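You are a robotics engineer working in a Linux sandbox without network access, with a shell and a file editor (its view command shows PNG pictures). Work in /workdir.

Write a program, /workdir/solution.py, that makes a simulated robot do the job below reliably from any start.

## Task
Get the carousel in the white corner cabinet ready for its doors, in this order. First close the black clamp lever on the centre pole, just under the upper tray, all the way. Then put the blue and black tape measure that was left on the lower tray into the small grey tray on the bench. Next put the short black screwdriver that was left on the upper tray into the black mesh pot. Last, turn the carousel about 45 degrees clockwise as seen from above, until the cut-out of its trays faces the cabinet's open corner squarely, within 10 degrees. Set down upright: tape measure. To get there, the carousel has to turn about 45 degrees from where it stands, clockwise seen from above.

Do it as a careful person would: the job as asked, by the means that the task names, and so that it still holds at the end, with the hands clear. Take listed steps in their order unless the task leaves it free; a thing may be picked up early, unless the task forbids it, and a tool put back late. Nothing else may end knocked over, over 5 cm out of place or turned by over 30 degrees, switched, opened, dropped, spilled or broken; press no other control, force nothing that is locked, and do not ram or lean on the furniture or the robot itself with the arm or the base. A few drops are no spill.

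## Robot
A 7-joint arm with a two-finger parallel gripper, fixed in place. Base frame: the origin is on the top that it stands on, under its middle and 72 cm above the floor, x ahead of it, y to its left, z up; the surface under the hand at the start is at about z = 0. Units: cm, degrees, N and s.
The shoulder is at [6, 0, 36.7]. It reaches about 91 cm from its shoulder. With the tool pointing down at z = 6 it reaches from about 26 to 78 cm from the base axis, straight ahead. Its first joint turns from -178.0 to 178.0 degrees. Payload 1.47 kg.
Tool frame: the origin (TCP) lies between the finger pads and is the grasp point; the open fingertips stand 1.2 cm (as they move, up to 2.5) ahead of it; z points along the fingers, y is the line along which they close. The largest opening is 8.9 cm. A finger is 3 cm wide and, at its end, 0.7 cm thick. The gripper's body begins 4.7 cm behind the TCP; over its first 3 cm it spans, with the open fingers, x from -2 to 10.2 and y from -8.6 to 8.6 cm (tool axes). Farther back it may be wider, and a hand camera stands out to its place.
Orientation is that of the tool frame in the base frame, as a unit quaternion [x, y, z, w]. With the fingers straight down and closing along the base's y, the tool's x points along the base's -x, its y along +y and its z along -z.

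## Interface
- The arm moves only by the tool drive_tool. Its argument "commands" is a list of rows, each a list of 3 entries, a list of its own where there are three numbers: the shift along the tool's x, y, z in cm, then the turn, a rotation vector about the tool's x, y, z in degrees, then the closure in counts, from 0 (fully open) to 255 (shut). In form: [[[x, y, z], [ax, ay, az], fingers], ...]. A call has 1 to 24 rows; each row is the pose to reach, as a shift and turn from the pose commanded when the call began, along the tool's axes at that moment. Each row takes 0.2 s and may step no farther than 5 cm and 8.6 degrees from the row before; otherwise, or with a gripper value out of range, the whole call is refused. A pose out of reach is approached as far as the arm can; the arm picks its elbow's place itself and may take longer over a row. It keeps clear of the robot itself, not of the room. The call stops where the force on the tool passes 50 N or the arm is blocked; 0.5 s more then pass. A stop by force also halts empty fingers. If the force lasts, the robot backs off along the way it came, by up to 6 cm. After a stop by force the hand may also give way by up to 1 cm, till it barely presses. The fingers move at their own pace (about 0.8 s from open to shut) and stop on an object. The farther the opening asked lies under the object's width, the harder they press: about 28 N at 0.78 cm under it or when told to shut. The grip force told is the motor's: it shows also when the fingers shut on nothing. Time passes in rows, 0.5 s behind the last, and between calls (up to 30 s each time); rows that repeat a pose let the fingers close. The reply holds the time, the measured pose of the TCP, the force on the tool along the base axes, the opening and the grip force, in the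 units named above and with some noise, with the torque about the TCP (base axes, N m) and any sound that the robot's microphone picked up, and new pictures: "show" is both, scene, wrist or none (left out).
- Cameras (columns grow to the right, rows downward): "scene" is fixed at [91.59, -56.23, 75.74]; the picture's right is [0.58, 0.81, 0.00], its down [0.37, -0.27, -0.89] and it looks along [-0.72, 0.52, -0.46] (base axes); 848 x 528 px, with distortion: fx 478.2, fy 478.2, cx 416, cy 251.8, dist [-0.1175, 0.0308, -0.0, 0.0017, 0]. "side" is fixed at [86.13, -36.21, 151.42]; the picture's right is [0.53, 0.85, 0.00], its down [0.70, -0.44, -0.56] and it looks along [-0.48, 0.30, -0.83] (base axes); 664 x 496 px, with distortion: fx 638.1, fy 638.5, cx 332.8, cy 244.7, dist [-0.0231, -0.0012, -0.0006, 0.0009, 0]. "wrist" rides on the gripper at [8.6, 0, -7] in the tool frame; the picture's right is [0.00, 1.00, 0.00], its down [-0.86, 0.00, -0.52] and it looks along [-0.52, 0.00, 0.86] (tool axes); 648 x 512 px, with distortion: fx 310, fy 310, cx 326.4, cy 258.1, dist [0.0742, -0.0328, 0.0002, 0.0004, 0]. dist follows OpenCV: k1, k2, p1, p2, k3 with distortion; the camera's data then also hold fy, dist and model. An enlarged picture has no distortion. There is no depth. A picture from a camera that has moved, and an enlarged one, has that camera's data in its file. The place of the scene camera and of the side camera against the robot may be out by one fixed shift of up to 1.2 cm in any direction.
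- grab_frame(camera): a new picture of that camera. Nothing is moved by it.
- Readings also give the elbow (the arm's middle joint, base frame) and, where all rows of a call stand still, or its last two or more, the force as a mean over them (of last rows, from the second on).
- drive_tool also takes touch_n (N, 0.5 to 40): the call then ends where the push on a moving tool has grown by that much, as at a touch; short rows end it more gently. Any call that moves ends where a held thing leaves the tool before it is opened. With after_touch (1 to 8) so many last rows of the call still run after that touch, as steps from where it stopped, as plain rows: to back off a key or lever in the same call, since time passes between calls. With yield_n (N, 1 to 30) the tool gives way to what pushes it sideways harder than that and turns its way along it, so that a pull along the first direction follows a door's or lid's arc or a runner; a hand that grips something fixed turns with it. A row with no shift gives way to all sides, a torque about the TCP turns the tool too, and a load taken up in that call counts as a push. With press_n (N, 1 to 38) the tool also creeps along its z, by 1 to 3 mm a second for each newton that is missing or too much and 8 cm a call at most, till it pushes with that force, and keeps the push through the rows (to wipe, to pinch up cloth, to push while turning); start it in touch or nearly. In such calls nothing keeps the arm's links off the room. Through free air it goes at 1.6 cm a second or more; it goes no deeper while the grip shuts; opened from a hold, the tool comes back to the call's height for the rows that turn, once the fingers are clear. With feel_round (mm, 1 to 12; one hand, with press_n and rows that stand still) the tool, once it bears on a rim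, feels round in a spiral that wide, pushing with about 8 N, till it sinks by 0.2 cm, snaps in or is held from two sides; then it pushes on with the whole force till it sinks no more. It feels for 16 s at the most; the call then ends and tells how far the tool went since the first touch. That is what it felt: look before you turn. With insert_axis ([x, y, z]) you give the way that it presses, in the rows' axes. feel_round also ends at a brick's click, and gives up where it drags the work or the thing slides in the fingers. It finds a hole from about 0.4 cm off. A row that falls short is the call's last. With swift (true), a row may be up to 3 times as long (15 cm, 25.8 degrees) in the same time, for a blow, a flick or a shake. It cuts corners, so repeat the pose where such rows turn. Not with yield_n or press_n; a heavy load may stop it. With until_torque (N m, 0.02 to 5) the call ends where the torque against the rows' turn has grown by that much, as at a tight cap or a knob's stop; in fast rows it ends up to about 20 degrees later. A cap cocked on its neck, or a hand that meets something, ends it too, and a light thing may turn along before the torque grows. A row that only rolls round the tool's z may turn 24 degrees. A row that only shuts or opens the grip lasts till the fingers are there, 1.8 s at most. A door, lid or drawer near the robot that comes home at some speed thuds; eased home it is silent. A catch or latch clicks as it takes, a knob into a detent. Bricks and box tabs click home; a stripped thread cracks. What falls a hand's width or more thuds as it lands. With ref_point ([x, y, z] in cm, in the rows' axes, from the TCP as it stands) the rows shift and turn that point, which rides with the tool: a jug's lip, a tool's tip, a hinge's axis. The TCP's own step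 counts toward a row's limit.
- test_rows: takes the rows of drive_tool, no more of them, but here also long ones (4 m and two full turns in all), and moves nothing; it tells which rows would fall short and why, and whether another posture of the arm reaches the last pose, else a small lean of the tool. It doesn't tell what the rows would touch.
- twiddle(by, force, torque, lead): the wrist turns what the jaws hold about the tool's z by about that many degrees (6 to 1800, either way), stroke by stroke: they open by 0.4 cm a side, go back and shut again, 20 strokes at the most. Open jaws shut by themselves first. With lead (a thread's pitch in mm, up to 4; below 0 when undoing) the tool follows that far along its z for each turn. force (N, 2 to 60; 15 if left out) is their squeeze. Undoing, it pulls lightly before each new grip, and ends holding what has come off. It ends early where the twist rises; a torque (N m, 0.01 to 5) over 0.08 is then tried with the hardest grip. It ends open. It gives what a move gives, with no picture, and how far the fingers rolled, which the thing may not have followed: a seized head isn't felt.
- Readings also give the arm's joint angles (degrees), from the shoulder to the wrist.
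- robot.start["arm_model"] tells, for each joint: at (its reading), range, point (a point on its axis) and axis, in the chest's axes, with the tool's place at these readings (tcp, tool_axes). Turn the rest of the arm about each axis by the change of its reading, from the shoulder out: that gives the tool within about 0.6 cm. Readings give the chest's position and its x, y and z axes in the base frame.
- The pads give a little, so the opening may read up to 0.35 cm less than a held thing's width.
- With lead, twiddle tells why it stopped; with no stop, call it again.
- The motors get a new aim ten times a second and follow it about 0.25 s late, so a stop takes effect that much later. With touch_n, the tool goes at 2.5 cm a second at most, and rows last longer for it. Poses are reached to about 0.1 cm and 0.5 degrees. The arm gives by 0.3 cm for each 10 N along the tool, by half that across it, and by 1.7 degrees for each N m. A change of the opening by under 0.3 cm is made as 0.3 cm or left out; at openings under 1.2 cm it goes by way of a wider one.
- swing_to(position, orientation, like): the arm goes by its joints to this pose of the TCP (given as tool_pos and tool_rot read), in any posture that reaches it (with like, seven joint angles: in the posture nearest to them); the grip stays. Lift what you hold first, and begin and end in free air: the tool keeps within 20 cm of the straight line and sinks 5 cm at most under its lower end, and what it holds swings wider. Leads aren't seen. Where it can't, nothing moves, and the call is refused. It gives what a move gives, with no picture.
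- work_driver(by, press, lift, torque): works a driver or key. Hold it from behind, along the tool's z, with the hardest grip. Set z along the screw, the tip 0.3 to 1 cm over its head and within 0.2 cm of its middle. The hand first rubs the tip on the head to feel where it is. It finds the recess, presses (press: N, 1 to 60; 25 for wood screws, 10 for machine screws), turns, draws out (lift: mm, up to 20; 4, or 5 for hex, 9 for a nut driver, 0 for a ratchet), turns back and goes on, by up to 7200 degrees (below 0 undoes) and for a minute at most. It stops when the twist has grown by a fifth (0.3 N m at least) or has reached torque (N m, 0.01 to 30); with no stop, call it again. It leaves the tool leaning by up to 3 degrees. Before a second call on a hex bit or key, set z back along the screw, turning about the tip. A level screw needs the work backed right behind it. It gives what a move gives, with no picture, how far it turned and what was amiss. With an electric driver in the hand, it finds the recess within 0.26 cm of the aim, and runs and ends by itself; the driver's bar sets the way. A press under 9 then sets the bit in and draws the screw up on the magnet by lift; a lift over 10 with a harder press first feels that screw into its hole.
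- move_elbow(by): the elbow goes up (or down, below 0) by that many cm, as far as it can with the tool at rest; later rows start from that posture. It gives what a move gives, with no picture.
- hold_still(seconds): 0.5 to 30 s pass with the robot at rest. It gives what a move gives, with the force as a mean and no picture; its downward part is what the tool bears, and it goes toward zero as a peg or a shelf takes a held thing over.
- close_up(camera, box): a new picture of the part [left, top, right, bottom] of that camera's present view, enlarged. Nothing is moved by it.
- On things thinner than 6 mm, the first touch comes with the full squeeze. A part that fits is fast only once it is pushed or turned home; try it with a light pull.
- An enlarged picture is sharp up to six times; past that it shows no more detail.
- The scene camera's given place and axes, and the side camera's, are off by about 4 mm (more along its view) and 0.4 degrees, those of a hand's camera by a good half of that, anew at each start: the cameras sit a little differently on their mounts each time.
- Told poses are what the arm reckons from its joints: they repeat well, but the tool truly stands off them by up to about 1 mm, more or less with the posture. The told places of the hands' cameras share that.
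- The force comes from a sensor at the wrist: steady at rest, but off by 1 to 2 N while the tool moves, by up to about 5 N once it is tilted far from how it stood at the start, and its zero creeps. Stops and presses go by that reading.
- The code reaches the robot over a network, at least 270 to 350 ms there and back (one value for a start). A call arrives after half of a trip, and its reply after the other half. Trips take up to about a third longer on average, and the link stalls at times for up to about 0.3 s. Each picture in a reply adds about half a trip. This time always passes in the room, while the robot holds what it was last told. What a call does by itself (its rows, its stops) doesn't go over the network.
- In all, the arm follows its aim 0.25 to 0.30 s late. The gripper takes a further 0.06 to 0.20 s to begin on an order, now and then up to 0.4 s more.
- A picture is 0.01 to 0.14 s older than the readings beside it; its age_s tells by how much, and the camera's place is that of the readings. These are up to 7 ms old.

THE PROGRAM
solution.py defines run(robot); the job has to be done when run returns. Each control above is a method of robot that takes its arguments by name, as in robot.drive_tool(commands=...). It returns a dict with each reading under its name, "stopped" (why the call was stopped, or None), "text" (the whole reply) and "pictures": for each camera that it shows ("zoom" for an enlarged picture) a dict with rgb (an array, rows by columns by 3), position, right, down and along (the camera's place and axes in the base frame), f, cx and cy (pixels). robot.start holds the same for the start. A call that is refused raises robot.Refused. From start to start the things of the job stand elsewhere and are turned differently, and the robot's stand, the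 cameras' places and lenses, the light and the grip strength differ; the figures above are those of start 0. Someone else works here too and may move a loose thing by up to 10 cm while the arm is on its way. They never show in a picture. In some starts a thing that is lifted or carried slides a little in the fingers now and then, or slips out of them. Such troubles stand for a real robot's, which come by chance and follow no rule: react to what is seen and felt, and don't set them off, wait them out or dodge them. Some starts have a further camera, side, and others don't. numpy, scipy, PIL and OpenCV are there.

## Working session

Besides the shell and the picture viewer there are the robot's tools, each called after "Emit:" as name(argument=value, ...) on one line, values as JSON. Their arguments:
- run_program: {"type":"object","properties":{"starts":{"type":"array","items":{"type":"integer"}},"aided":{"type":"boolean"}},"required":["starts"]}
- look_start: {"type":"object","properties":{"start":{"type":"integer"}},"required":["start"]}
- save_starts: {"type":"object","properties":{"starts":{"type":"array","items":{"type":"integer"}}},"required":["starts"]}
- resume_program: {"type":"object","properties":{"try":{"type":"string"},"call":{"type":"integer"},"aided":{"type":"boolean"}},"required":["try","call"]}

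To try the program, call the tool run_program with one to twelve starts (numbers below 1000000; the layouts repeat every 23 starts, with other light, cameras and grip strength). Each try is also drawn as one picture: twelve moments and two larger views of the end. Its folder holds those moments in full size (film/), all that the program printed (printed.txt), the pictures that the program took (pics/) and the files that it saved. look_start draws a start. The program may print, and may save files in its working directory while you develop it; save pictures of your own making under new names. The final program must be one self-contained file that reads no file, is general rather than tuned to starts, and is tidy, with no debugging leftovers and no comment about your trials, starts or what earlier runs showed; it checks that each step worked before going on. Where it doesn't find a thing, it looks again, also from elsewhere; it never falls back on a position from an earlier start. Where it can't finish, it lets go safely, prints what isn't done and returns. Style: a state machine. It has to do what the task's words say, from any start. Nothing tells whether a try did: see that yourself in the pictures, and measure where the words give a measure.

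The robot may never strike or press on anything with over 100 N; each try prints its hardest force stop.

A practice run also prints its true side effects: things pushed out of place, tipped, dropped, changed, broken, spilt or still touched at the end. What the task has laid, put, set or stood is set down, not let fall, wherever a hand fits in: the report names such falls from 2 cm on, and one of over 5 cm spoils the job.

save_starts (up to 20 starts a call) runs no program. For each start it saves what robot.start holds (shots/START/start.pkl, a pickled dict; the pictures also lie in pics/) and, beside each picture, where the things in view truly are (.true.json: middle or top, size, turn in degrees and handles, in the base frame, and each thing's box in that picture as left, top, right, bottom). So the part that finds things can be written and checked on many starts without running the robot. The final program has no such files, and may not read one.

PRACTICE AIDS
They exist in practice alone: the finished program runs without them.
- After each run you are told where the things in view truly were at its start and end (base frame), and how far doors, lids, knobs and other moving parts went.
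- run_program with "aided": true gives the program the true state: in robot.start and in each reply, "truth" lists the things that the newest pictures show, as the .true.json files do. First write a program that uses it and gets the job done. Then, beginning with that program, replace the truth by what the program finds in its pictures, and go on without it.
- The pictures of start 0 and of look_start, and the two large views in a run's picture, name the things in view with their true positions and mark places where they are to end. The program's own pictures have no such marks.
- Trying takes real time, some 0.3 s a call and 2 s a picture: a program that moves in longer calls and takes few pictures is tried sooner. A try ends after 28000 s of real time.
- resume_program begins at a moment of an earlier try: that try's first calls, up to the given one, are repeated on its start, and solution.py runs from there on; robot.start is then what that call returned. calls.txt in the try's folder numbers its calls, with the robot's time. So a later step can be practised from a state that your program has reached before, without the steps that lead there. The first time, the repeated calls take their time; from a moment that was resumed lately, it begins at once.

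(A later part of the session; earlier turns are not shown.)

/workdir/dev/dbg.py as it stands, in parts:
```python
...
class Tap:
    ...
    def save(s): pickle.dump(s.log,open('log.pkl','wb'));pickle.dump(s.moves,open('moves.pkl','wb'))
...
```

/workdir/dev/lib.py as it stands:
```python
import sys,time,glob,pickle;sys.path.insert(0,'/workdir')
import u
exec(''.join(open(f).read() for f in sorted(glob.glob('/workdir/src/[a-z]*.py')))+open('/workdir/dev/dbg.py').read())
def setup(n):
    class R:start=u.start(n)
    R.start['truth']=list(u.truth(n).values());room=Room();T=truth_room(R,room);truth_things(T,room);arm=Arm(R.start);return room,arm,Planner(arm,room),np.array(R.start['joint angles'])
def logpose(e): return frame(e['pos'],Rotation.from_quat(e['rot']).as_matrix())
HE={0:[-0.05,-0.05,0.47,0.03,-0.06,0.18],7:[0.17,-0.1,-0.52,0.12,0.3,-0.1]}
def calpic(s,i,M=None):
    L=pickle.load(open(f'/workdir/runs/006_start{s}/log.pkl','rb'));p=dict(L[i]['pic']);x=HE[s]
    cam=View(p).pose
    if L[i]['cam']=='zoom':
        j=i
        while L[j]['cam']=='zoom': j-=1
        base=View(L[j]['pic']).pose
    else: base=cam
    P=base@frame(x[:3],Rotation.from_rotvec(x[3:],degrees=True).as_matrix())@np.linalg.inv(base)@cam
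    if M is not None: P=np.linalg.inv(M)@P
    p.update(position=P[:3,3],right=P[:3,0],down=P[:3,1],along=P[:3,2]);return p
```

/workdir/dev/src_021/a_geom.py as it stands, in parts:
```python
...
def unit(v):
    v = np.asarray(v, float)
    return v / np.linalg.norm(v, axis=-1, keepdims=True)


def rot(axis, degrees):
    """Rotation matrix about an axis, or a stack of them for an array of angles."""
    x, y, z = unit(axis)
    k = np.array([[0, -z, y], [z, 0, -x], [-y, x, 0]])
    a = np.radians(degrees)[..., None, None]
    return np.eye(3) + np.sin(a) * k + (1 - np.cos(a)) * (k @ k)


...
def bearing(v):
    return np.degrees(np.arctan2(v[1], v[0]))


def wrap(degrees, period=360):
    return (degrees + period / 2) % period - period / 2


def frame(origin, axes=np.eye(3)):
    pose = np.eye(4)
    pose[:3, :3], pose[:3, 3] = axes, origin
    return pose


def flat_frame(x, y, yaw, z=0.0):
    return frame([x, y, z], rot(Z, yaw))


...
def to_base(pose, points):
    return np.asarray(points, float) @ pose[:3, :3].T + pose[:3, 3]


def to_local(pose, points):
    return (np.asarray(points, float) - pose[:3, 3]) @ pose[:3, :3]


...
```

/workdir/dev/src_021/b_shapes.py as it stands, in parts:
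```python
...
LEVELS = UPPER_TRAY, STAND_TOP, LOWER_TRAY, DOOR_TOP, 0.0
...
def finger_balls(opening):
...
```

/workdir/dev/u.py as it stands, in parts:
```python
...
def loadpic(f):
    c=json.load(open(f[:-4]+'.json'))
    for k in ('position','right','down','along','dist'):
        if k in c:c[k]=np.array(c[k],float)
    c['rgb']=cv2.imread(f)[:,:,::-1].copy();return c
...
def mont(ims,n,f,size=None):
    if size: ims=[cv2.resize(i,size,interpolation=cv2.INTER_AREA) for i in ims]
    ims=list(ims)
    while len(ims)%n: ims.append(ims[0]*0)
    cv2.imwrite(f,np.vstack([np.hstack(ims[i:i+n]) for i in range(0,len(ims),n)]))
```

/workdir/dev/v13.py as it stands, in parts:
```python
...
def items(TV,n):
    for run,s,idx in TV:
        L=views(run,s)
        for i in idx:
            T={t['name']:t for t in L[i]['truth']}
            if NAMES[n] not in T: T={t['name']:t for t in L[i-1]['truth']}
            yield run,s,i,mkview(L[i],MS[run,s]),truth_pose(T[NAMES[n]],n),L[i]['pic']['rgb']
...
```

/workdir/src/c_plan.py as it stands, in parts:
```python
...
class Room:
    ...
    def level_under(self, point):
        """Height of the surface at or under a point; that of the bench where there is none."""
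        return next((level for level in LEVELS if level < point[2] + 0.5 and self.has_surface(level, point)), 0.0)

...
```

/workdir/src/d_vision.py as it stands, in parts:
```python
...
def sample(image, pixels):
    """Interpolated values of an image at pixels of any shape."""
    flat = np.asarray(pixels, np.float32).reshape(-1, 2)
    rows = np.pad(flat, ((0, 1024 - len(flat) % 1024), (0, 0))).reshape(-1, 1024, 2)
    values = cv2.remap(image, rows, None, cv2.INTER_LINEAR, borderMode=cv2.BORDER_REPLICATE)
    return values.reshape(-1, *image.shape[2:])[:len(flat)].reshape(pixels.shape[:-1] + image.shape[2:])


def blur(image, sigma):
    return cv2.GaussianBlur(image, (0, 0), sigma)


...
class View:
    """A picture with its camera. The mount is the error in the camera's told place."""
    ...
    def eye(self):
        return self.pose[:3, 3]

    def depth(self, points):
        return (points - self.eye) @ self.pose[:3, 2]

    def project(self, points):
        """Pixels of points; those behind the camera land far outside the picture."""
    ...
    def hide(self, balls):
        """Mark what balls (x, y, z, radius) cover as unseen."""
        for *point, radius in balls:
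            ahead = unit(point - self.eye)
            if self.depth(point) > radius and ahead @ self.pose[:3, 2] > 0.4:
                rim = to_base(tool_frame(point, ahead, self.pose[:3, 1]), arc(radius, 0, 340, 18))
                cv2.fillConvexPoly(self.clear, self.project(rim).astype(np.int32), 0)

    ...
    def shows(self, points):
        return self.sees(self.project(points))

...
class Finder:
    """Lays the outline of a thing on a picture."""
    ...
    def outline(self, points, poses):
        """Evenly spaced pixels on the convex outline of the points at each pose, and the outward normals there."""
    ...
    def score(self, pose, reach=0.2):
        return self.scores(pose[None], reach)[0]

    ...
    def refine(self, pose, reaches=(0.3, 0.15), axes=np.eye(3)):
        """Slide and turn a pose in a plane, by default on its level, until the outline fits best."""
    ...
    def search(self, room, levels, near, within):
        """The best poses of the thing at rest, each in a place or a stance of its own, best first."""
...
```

View /workdir/m.png

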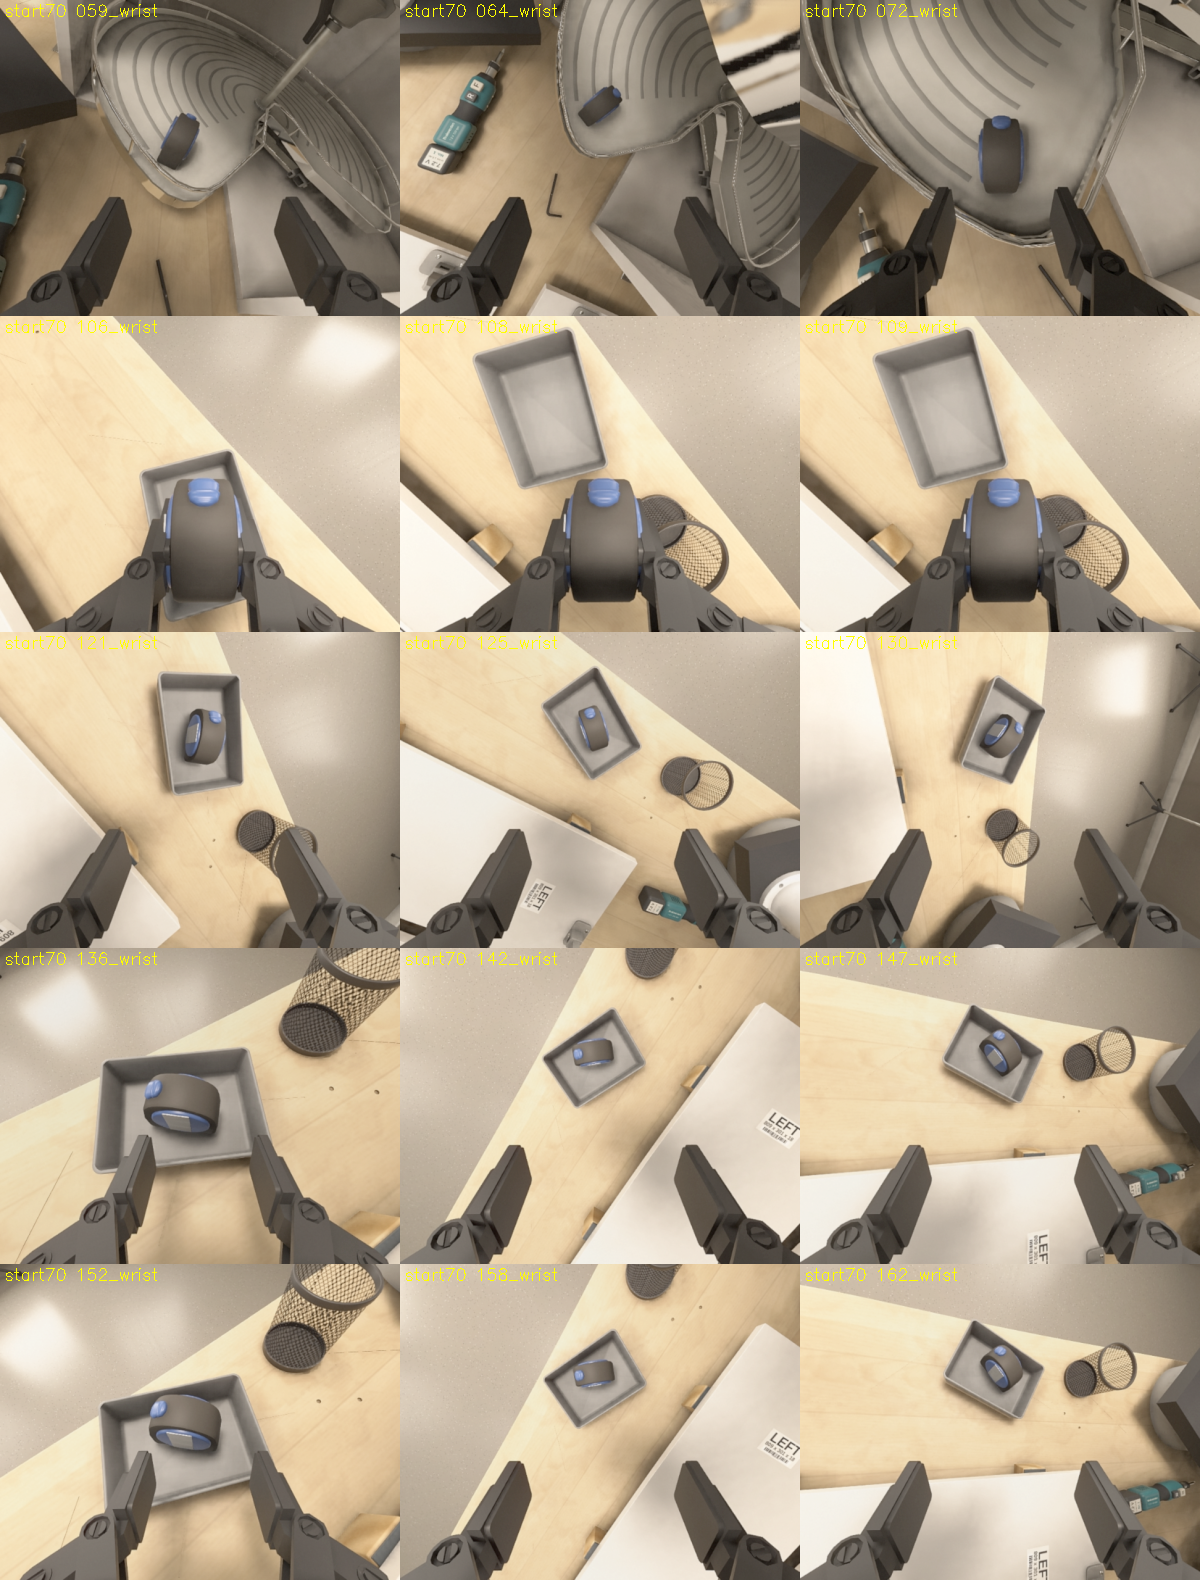

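```bash
cd /workdir/dev; cat > x1.py <<'E'
from lib import *
np.set_printoptions(precision=2,suppress=True,linewidth=200)
room,arm,pl,q=setup(70%23)
ims=[]
for n in (121,122,123,125,128,131,136,143,148):
    f=glob.glob(f'../runs/024_start70/pics/{n:03d}_*.png')[0];v=View(u.loadpic(f));F=Finder('tape',v)
    fits=[F.refine(p) for p in F.search(room,[0.0],np.array([35,-39,0.]),8)];fits.sort(key=F.score,reverse=True)
    print(n,[(round(F.score(p),2),p[2,:3].round().astype(int).tolist(),p[:2,3].round(1).tolist(),round(bearing(p[:3,0]))) for p in fits[:4]])
    im=cv2.imread(f)
    up=[p for p in fits if p[2,2]>.9]
    for P,c in ((fits[0],(0,0,255)),(up[0] if up else None,(0,255,0))):
        if P is None: continue
        for part in F.looks.parts:
            for x in F.outline(part.points,P[None])[0][0]: cv2.circle(im,tuple(int(a) for a in x),1,c,-1)
    if up: print('    up',round(F.score(up[0]),2))
    ims.append(im)
u.mont([ims[i] for i in (2,4,5)],3,'../m.png',(486,384))
E
OMP_NUM_THREADS=1 python x1.py | sed 's/np.float[0-9]*//g'
```

```text
121 [((0.59), [1, 0, 0], [33.9, -37.4], 13), ((0.55), [0, 0, 1], [35.8, -39.1], -110), ((0.48), [0, 0, 1], [36.2, -38.7], 68), ((0.42), [0, 0, 1], [38.5, -35.0], -130)]
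    up 0.55
122 [((0.57), [1, 0, 0], [33.9, -37.4], 14), ((0.55), [0, 0, 1], [35.8, -39.1], -111), ((0.48), [0, 0, 1], [36.2, -38.7], 69), ((0.43), [0, 0, 1], [38.3, -34.9], -125)]
    up 0.55
123 [((0.57), [1, 0, 0], [33.9, -37.4], 14), ((0.55), [0, 0, 1], [35.8, -39.0], -110), ((0.47), [0, 0, 1], [36.1, -38.7], 70), ((0.44), [0, 0, 1], [39.3, -36.6], 180)]
    up 0.55
125 [((0.82), [0, 0, 1], [35.1, -39.0], -85), ((0.61), [1, 0, 0], [35.1, -38.7], -85), ((0.51), [0, 0, 1], [35.9, -43.1], 106), ((0.5), [0, 0, 1], [34.6, -43.2], 72)]
    up 0.82
128 [((0.8), [0, 0, 1], [35.1, -38.9], -85), ((0.55), [1, 0, 0], [35.0, -38.6], -84), ((0.49), [0, 0, 1], [36.4, -42.9], 122), ((0.45), [-1, 0, 0], [35.0, -39.0], -85)]
    up 0.8
131 [((0.57), [0, 0, 1], [34.9, -39.0], -85), ((0.57), [1, 0, 0], [34.1, -37.3], 14), ((0.47), [0, 0, 1], [36.4, -38.6], 67), ((0.42), [0, 0, 1], [39.0, -35.0], -138)]
    up 0.57
136 [((0.56), [0, 0, 1], [36.4, -39.3], -118), ((0.55), [1, 0, 0], [34.2, -37.4], 11), ((0.45), [0, 0, 1], [36.4, -38.8], 69), ((0.42), [1, 0, 0], [33.3, -44.0], 56)]
    up 0.56
143 [((0.71), [0, 0, 1], [33.8, -39.1], -92), ((0.57), [0, 0, 1], [33.7, -43.5], 91), ((0.49), [1, 0, 0], [33.8, -38.8], -94), ((0.47), [0, 0, 1], [32.3, -39.6], -51)]
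    up 0.71
148 [((0.55), [1, 0, 0], [33.3, -37.4], 5), ((0.46), [0, 0, 1], [35.0, -38.9], 49), ((0.46), [0, 0, 1], [31.5, -42.0], 25), ((0.46), [0, 0, 1], [34.3, -37.4], 5)]
    up 0.46
```

View /workdir/m.png

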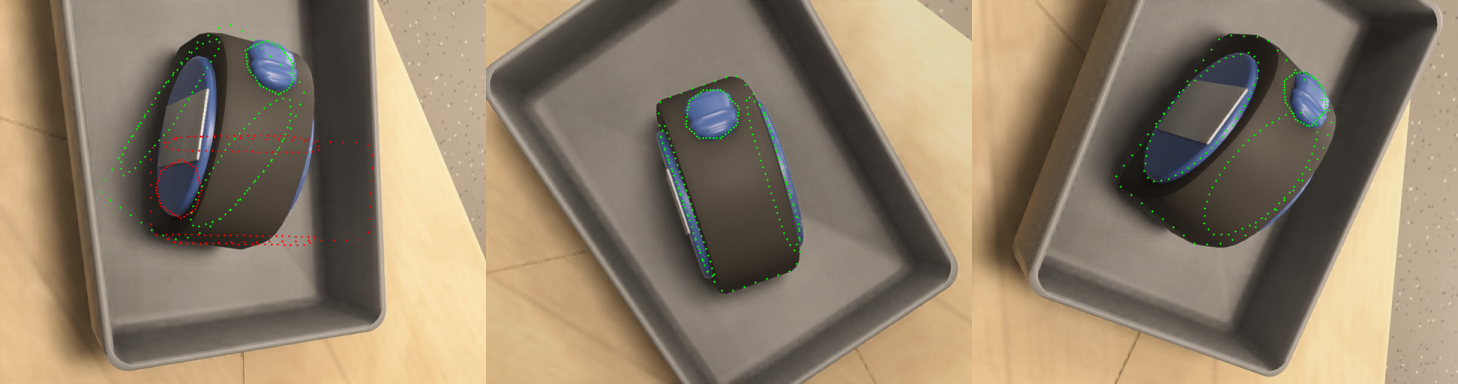

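```bash
cd /workdir; python - <<'E'
import pickle,glob
from collections import Counter
for r in sorted(glob.glob('runs/0*/log.pkl')):
    try: L=pickle.load(open(r,'rb'))
    except Exception as e: print(r,e);continue
    if not L or not isinstance(L[0],dict): continue
    n=sum(1 for e in L if e.get('truth') and any(t['name']=='tape measure' for t in e['truth']))
    print(r[5:-8].replace('start','s'),len(L),n,end=' | ')
L=pickle.load(open('runs/025_start70/log.pkl','rb'))
print([t for t in L[20]['truth'] if t['name'] in('tape measure','stubby screwdriver')]);print(L[20].keys())
E
du -sh runs; df -h . | tail -1; free -g | head -2
```

```text
006_s0 15 15 | 006_s7 15 15 | 007_s0 35 35 | 007_s4 31 31 | 008_s2 13 13 | 008_s4 26 26 | 008_s5 18 18 | 009_s11 13 13 | 009_s15 2 2 | 009_s18 2 2 | 009_s2 13 13 | 009_s5 13 13 | 009_s9 13 13 | 013_s0 43 43 | 013_s4 43 43 | 016_s1 39 39 | 016_s10 39 39 | 016_s12 104 104 | 016_s2 40 40 | 016_s3 74 74 | 016_s5 107 107 | 017_s12 66 66 | 017_s13 36 36 | 017_s14 49 49 | 017_s2 40 40 | 017_s3 42 42 | 017_s4 246 246 | 017_s6 40 40 | 017_s8 36 36 | 020_s12 38 38 | 020_s14 45 45 | 020_s3 41 41 | 020_s4 38 38 | 021_s32 48 48 | 021_s34 40 40 | 021_s39 39 39 | 021_s40 49 49 | 021_s42 38 38 | 021_s43 45 45 | 021_s44 44 44 | 021_s45 51 51 | 022_s46 91 0 | 022_s47 45 0 | 022_s48 46 0 | 022_s49 40 0 | 022_s50 40 0 | 022_s51 40 0 | 022_s52 45 0 | 022_s53 42 0 | 022_s54 42 0 | 022_s55 43 0 | 023_s56 268 268 | 023_s57 276 276 | 023_s58 56 56 | 023_s59 59 59 | 023_s60 66 66 | 023_s61 53 53 | 023_s62 45 45 | 023_s63 81 81 | 025_s65 41 41 | 025_s66 38 38 | 025_s67 45 45 | 025_s70 44 44 | 025_s73 38 38 | [{'name': 'tape measure', 'centre': [24.8, -39.1, 15.5], 'size': [7.2, 3.2, 6.7], 'yaw': 20.0, 'tilt': 12, 'foot_top_z': [11.5, 19.6]}, {'name': 'stubby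 screwdriver', 'centre': [15.4, 41.4, 42.6], 'size': [9.5, 3.6, 3.3], 'yaw': 62.0, 'tilt': 0, 'foot_top_z': [40.9, 44.2], 'handles': [[14.2, 39.1, 42.5]]}]
dict_keys(['tag', 'cam', 'n', 'pic', 'truth', 'q', 'pos', 'rot', 'w'])
5.3G	runs
/dev/vda        252G  7.6G   74G  10% /
               total        used        free      shared  buff/cache   available
Mem:               3           0           0           0           3           3
```

```bash
cd /workdir/dev; cat > x2.py <<'E'
# dataset of resting tape pictures
from lib import *
D=[]
def add(r,n,i,pic,w,pose,c,tilt,yaw,turn):
    p={k:v for k,v in pic.items() if k!='rgb'};p['png']=cv2.imencode('.png',np.asarray(pic['rgb']))[1]
    D.append(dict(run=r,n=n,i=i,pic=p,w=w,pose=pose,c=np.array(c,float),tilt=tilt,yaw=yaw,turn=turn))
for r in sorted(glob.glob('../runs/0*/log.pkl')):
    if r[8:11]<'013': continue
    n=int(r.split('start')[1].split('/')[0]);L=pickle.load(open(r,'rb'));seen=[];turn=45
    for i,e in enumerate(L):
        T={t['name']:t for t in e.get('truth') or []}
        if 'carousel' in T: turn=T['carousel']['now']
        if e['cam'] not in('wrist','zoom') or 'pos' not in e or 'tape measure' not in T: continue
        t=T['tape measure'];c=np.array(t['centre']);v=View(e['pic'])
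        if np.linalg.norm(c-e['pos'])<5.5 or min(abs(t['foot_top_z'][0]-l) for l in LEVELS)>0.5: continue
        if not any(k in e['tag'] for k in('tape',)) and e['cam']=='zoom': continue
        fb=finger_balls(e['w']);v.hide(np.column_stack([to_base(logpose(e),fb[:,:3]),fb[:,3]+.35]))
        if not v.shows(c+np.array([(x,y,z) for x in(-2.5,2.5) for y in(-2.5,2.5) for z in(-1,2)])).all() or np.linalg.norm(v.eye-c)>48: continue
        if v.eye[2]>41 and c[2]<20 and np.linalg.norm((c-setup(n%23)[0].cabinet[:3,3])[:2])<42: continue
        key=np.hstack([v.eye,c,v.f/30])
        if any(np.linalg.norm(key-k)<2.5 for k in seen): continue
        seen.append(key);add(r[8:-8],n,i,e['pic'],e['w'],logpose(e),c,t['tilt'],t['yaw'],turn)
for i in (121,123,125,128,130,131,136):
    add('024_start70',70,i,u.loadpic(glob.glob(f'../runs/024_start70/pics/{i:03d}_*.png')[0]),8.8,frame(900*Z),[35.05,-39,3.7],0,-85,45)
pickle.dump(D,open('tapes.pkl','wb'))
print(len(D),Counter((round(d['c'][2]),round(d['tilt']/10)*10) for d in D))
E
OMP_NUM_THREADS=1 python x2.py; ls -la tapes.pkl
cat > x3.py <<'E'
from lib import *
from multiprocessing import Pool
cv2.setNumThreads(1)
np.set_printoptions(precision=2,suppress=True,linewidth=200)
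D=pickle.load(open('tapes.pkl','rb'));ROOMS={}
def viewof(d):
    p=dict(d['pic']);p['rgb']=cv2.imdecode(p['png'],1);v=View(p);fb=finger_balls(d['w'])
    v.hide(np.column_stack([to_base(d['pose'],fb[:,:3]),fb[:,3]+.35]));return v
def right(d,p):
    if np.linalg.norm(p[:2,3]-d['c'][:2])>1.3: return False
    if d['tilt']<20: return p[2,2]>.9 and abs(wrap(bearing(p[:3,0])-d['yaw']))<15
    return p[2,2]<.9 and abs(p[2,3]-d['c'][2])<0.9
def roomof(d):
    if d['n']%23 not in ROOMS: ROOMS[d['n']%23]=setup(d['n']%23)[0]
    room=ROOMS[d['n']%23];room.turn=d['turn'];return room
def one(k):
    d=D[k];room=roomof(d);v=viewof(d);F=Finder('tape',v);t=time.process_time()
    fits=F.search(room,[room.level_under(d['c'])],d['c']+[0.7,-1.1,0],8)
    fits=sorted([F.refine(p) for p in fits[:4]],key=F.score,reverse=True)
    g=max([F.score(p) for p in fits if right(d,p)],default=0);b=max([F.score(p) for p in fits if not right(d,p)],default=0)
    return k,g,b,time.process_time()-t,np.linalg.norm(fits[0][:2,3]-d['c'][:2]) if fits else 9
if __name__=='__main__':
    R=np.array(Pool(2).map(one,range(len(D))));np.save('x3.npy',R)
    for nm,sel in(('tray up',lambda d:d['c'][2]>9 and d['tilt']<20),('bench up',lambda d:d['c'][2]<9 and d['tilt']<20),('other',lambda d:d['tilt']>=20)):
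        r=R[[sel(d) for d in D]];print(nm,len(r),'wrong',(r[:,1]<=r[:,2]).sum(),'margin<.08',(r[:,1]<r[:,2]+.08).sum(),'true pct',np.percentile(r[:,1],[5,15,50]),'false pct',np.percentile(r[:,2],[50,90,99]),'err',np.percentile(r[:,4],[50,90]))
    print('t',R[:,3].mean(),[(int(k),D[int(k)]['run'][:3]+D[int(k)]['run'][9:],round(g,2),round(b,2)) for k,g,b,_,_ in R.tolist() if g<=b][:40])
E
OMP_NUM_THREADS=1 timeout 570 python x3.py
```

```text
456 Counter({(13, 0): 224, (4, 0): 145, (4, 100): 26, (2, 90): 22, (11, 90): 18, (3, 0): 12, (2, 100): 5, (2, 80): 4})
-rw-r--r-- 1 agent agent 202540822 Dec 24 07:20 tapes.pkl
tray up 224 wrong 17 margin<.08 63 true pct [0.51 0.67 0.86] false pct [0.7  0.81 0.85] err [0.31 0.7 ]
bench up 157 wrong 46 margin<.08 71 true pct [0.   0.   0.65] false pct [0.55 0.61 0.7 ] err [0.38 2.83]
other 75 wrong 16 margin<.08 18 true pct [0.   0.49 0.83] false pct [0.   0.53 0.6 ] err [0.28 1.31]
t 1.44191432210307 [(14, '0161', 0.65, 0.68), (21, '01612', 0.0, 0.68), (22, '01612', 0.0, 0.73), (54, '01712', 0.0, 0.65), (55, '01712', 0.0, 0.71), (77, '01714', 0.0, 0.57), (78, '01714', 0.0, 0.58), (79, '01714', 0.0, 0.58), (106, '0174', 0.0, 0.46), (107, '0174', 0.0, 0.47), (108, '0174', 0.0, 0.47), (110, '0174', 0.49, 0.52), (111, '0174', 0.48, 0.5), (112, '0174', 0.48, 0.5), (114, '0174', 0.0, 0.51), (118, '0174', 0.0, 0.55), (119, '0174', 0.0, 0.53), (122, '0174', 0.0, 0.52), (123, '0174', 0.0, 0.51), (124, '0174', 0.57, 0.67), (126, '0174', 0.0, 0.58), (127, '0174', 0.51, 0.56), (128, '0174', 0.56, 0.56), (131, '0174', 0.0, 0.52), (136, '0176', 0.0, 0.53), (137, '0176', 0.0, 0.53), (138, '0176', 0.0, 0.53), (139, '0176', 0.51, 0.58), (140, '0176', 0.55, 0.58), (141, '0176', 0.58, 0.6), (142, '0176', 0.0, 0.33), (152, '0178', 0.53, 0.55), (153, '02012',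 0.0, 0.66), (154, '02012', 0.0, 0.71), (156, '02012', 0.0, 0.7), (159, '02012', 0.59, 0.62), (160, '02012', 0.59, 0.62), (192, '02132', 0.51, 0.58), (193, '02132', 0.54, 0.54), (194, '02132', 0.0, 0.55)]
```

```bash
cd /workdir/dev; cat > x4.py <<'E'
from x3 import *
R=np.load('x3.npy');bad=[int(k) for k,g,b,_,_ in R if g<=b] if len(sys.argv)<2 else eval(sys.argv[1]);ims=[]
if len(bad)>32: bad=[bad[int(i)] for i in np.linspace(0,len(bad)-1,32)]
for k in bad:
    d=D[k];v=viewof(d);im=cv2.imdecode(d['pic']['png'],1)[:,:,::-1];c=v.project(d['c']);s=v.f*7/v.depth(d['c'])
    M=np.array([[s/90,0,c[0]-s],[0,s/90,c[1]-s]]);im=cv2.warpAffine(im,M,(180,180),flags=cv2.INTER_LINEAR|cv2.WARP_INVERSE_MAP)
    im=np.clip(255*(im/255.)**0.7,0,255).astype(np.uint8)
    cv2.putText(im,'%d t%d %.2f %.2f'%(k,d['tilt'],R[k,1],R[k,2]),(2,12),0,.42,(0,255,255),1);ims.append(im)
u.mont(ims,8,'../m.png')
E
OMP_NUM_THREADS=1 python x4.py
```

```text
(no output)
```

View /workdir/m.png

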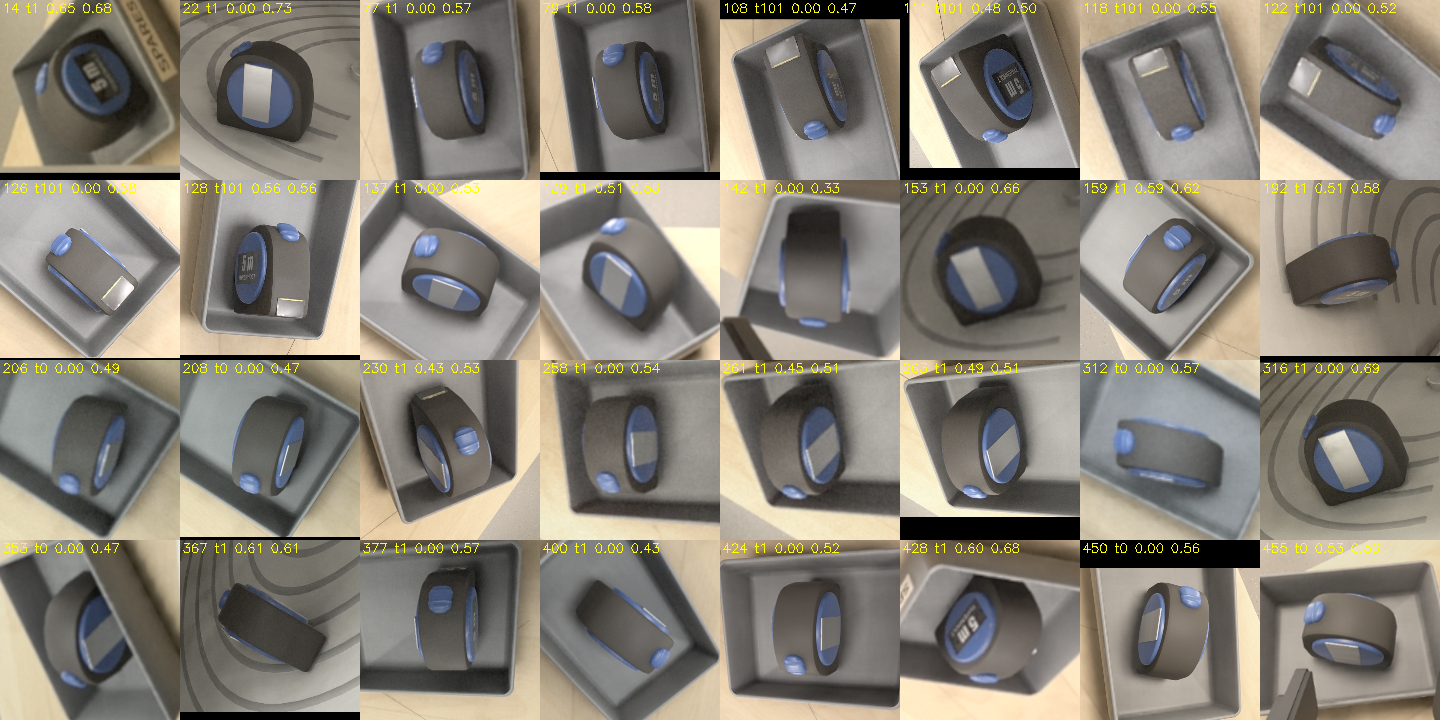

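```bash
cd /workdir/dev; cat > x5.py <<'E'
from x3 import *
R=np.load('x3.npy');acc={-1:[],1:[],0:[]};vals=[]
a=np.arange(-4,4,.04);A,B=np.meshgrid(a,a[::-1])
for k,d in enumerate(D):
    if d['tilt']>5 or R[k,1]<0.72: continue
    v=viewof(d);F=Finder('tape',v);P=F.refine(flat_frame(*d['c'][:2],d['yaw'],d['c'][2]),(0.3,.15,.08))
    if F.score(P)<.72: continue
    e=unit(to_local(P,v.eye));bg=v.light[...,2]-v.light[...,1]
    for s in(-1,1):
        if e[1]*s>.5: acc[s].append(sample(bg,v.project(to_base(P,np.stack([A,1.8*s+0*A,B],-1)))))
    if e@unit(X+1.4*Z)>.6:
        G=frame([2.12,0,2.64],rot(Y,35));acc[0].append(sample(bg,v.project(to_base(P@G,np.stack([A,B,0*A+.3],-1)))))
    vals.append([float(sample(blur(bg,1.),v.project(to_base(P,p)))) for p in([2.3,0,2.9],[-.5,0,3.3])]+[np.median(bg),np.percentile(bg,80),e@unit(X+1.4*Z)])
vals=np.array(vals);print({k:len(x) for k,x in acc.items()})
print('button',np.percentile(vals[vals[:,4]>.3,0],[0,5,50,95]),'case',np.percentile(vals[:,1],[0,5,50,95,100]),'median',np.percentile(vals[:,2],[0,5,50,95,100]),'p80',np.percentile(vals[:,3],[0,5,50,95,100]),np.corrcoef(vals[:,1:4].T)[0])
ims=[]
for s in(-1,1,0):
    m=np.median(acc[s],0);im=cv2.applyColorMap(np.clip(m*400+50,0,255).astype(np.uint8),cv2.COLORMAP_VIRIDIS);im=cv2.resize(im,(400,400))
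    for i in range(0,400,50): im[i,::3]=255;im[::3,i]=255
    ims.append(im);print(s,np.percentile(m,[50,90,97]))
u.mont(ims,3,'../m.png')
E
OMP_NUM_THREADS=1 python x5.py
```

```text
{-1: 54, 1: 46, 0: 97}
button [0.17 0.2  0.34 0.44] case [-0.31 -0.22 -0.1  -0.03 -0.01] median [-0.31 -0.22 -0.11 -0.05  0.01] p80 [-0.2  -0.18 -0.07 -0.02  0.04] [1.   0.71 0.9 ]
-1 [-0.06  0.33  0.36]
1 [-0.06  0.33  0.37]
0 [-0.1  -0.07  0.3 ]
```

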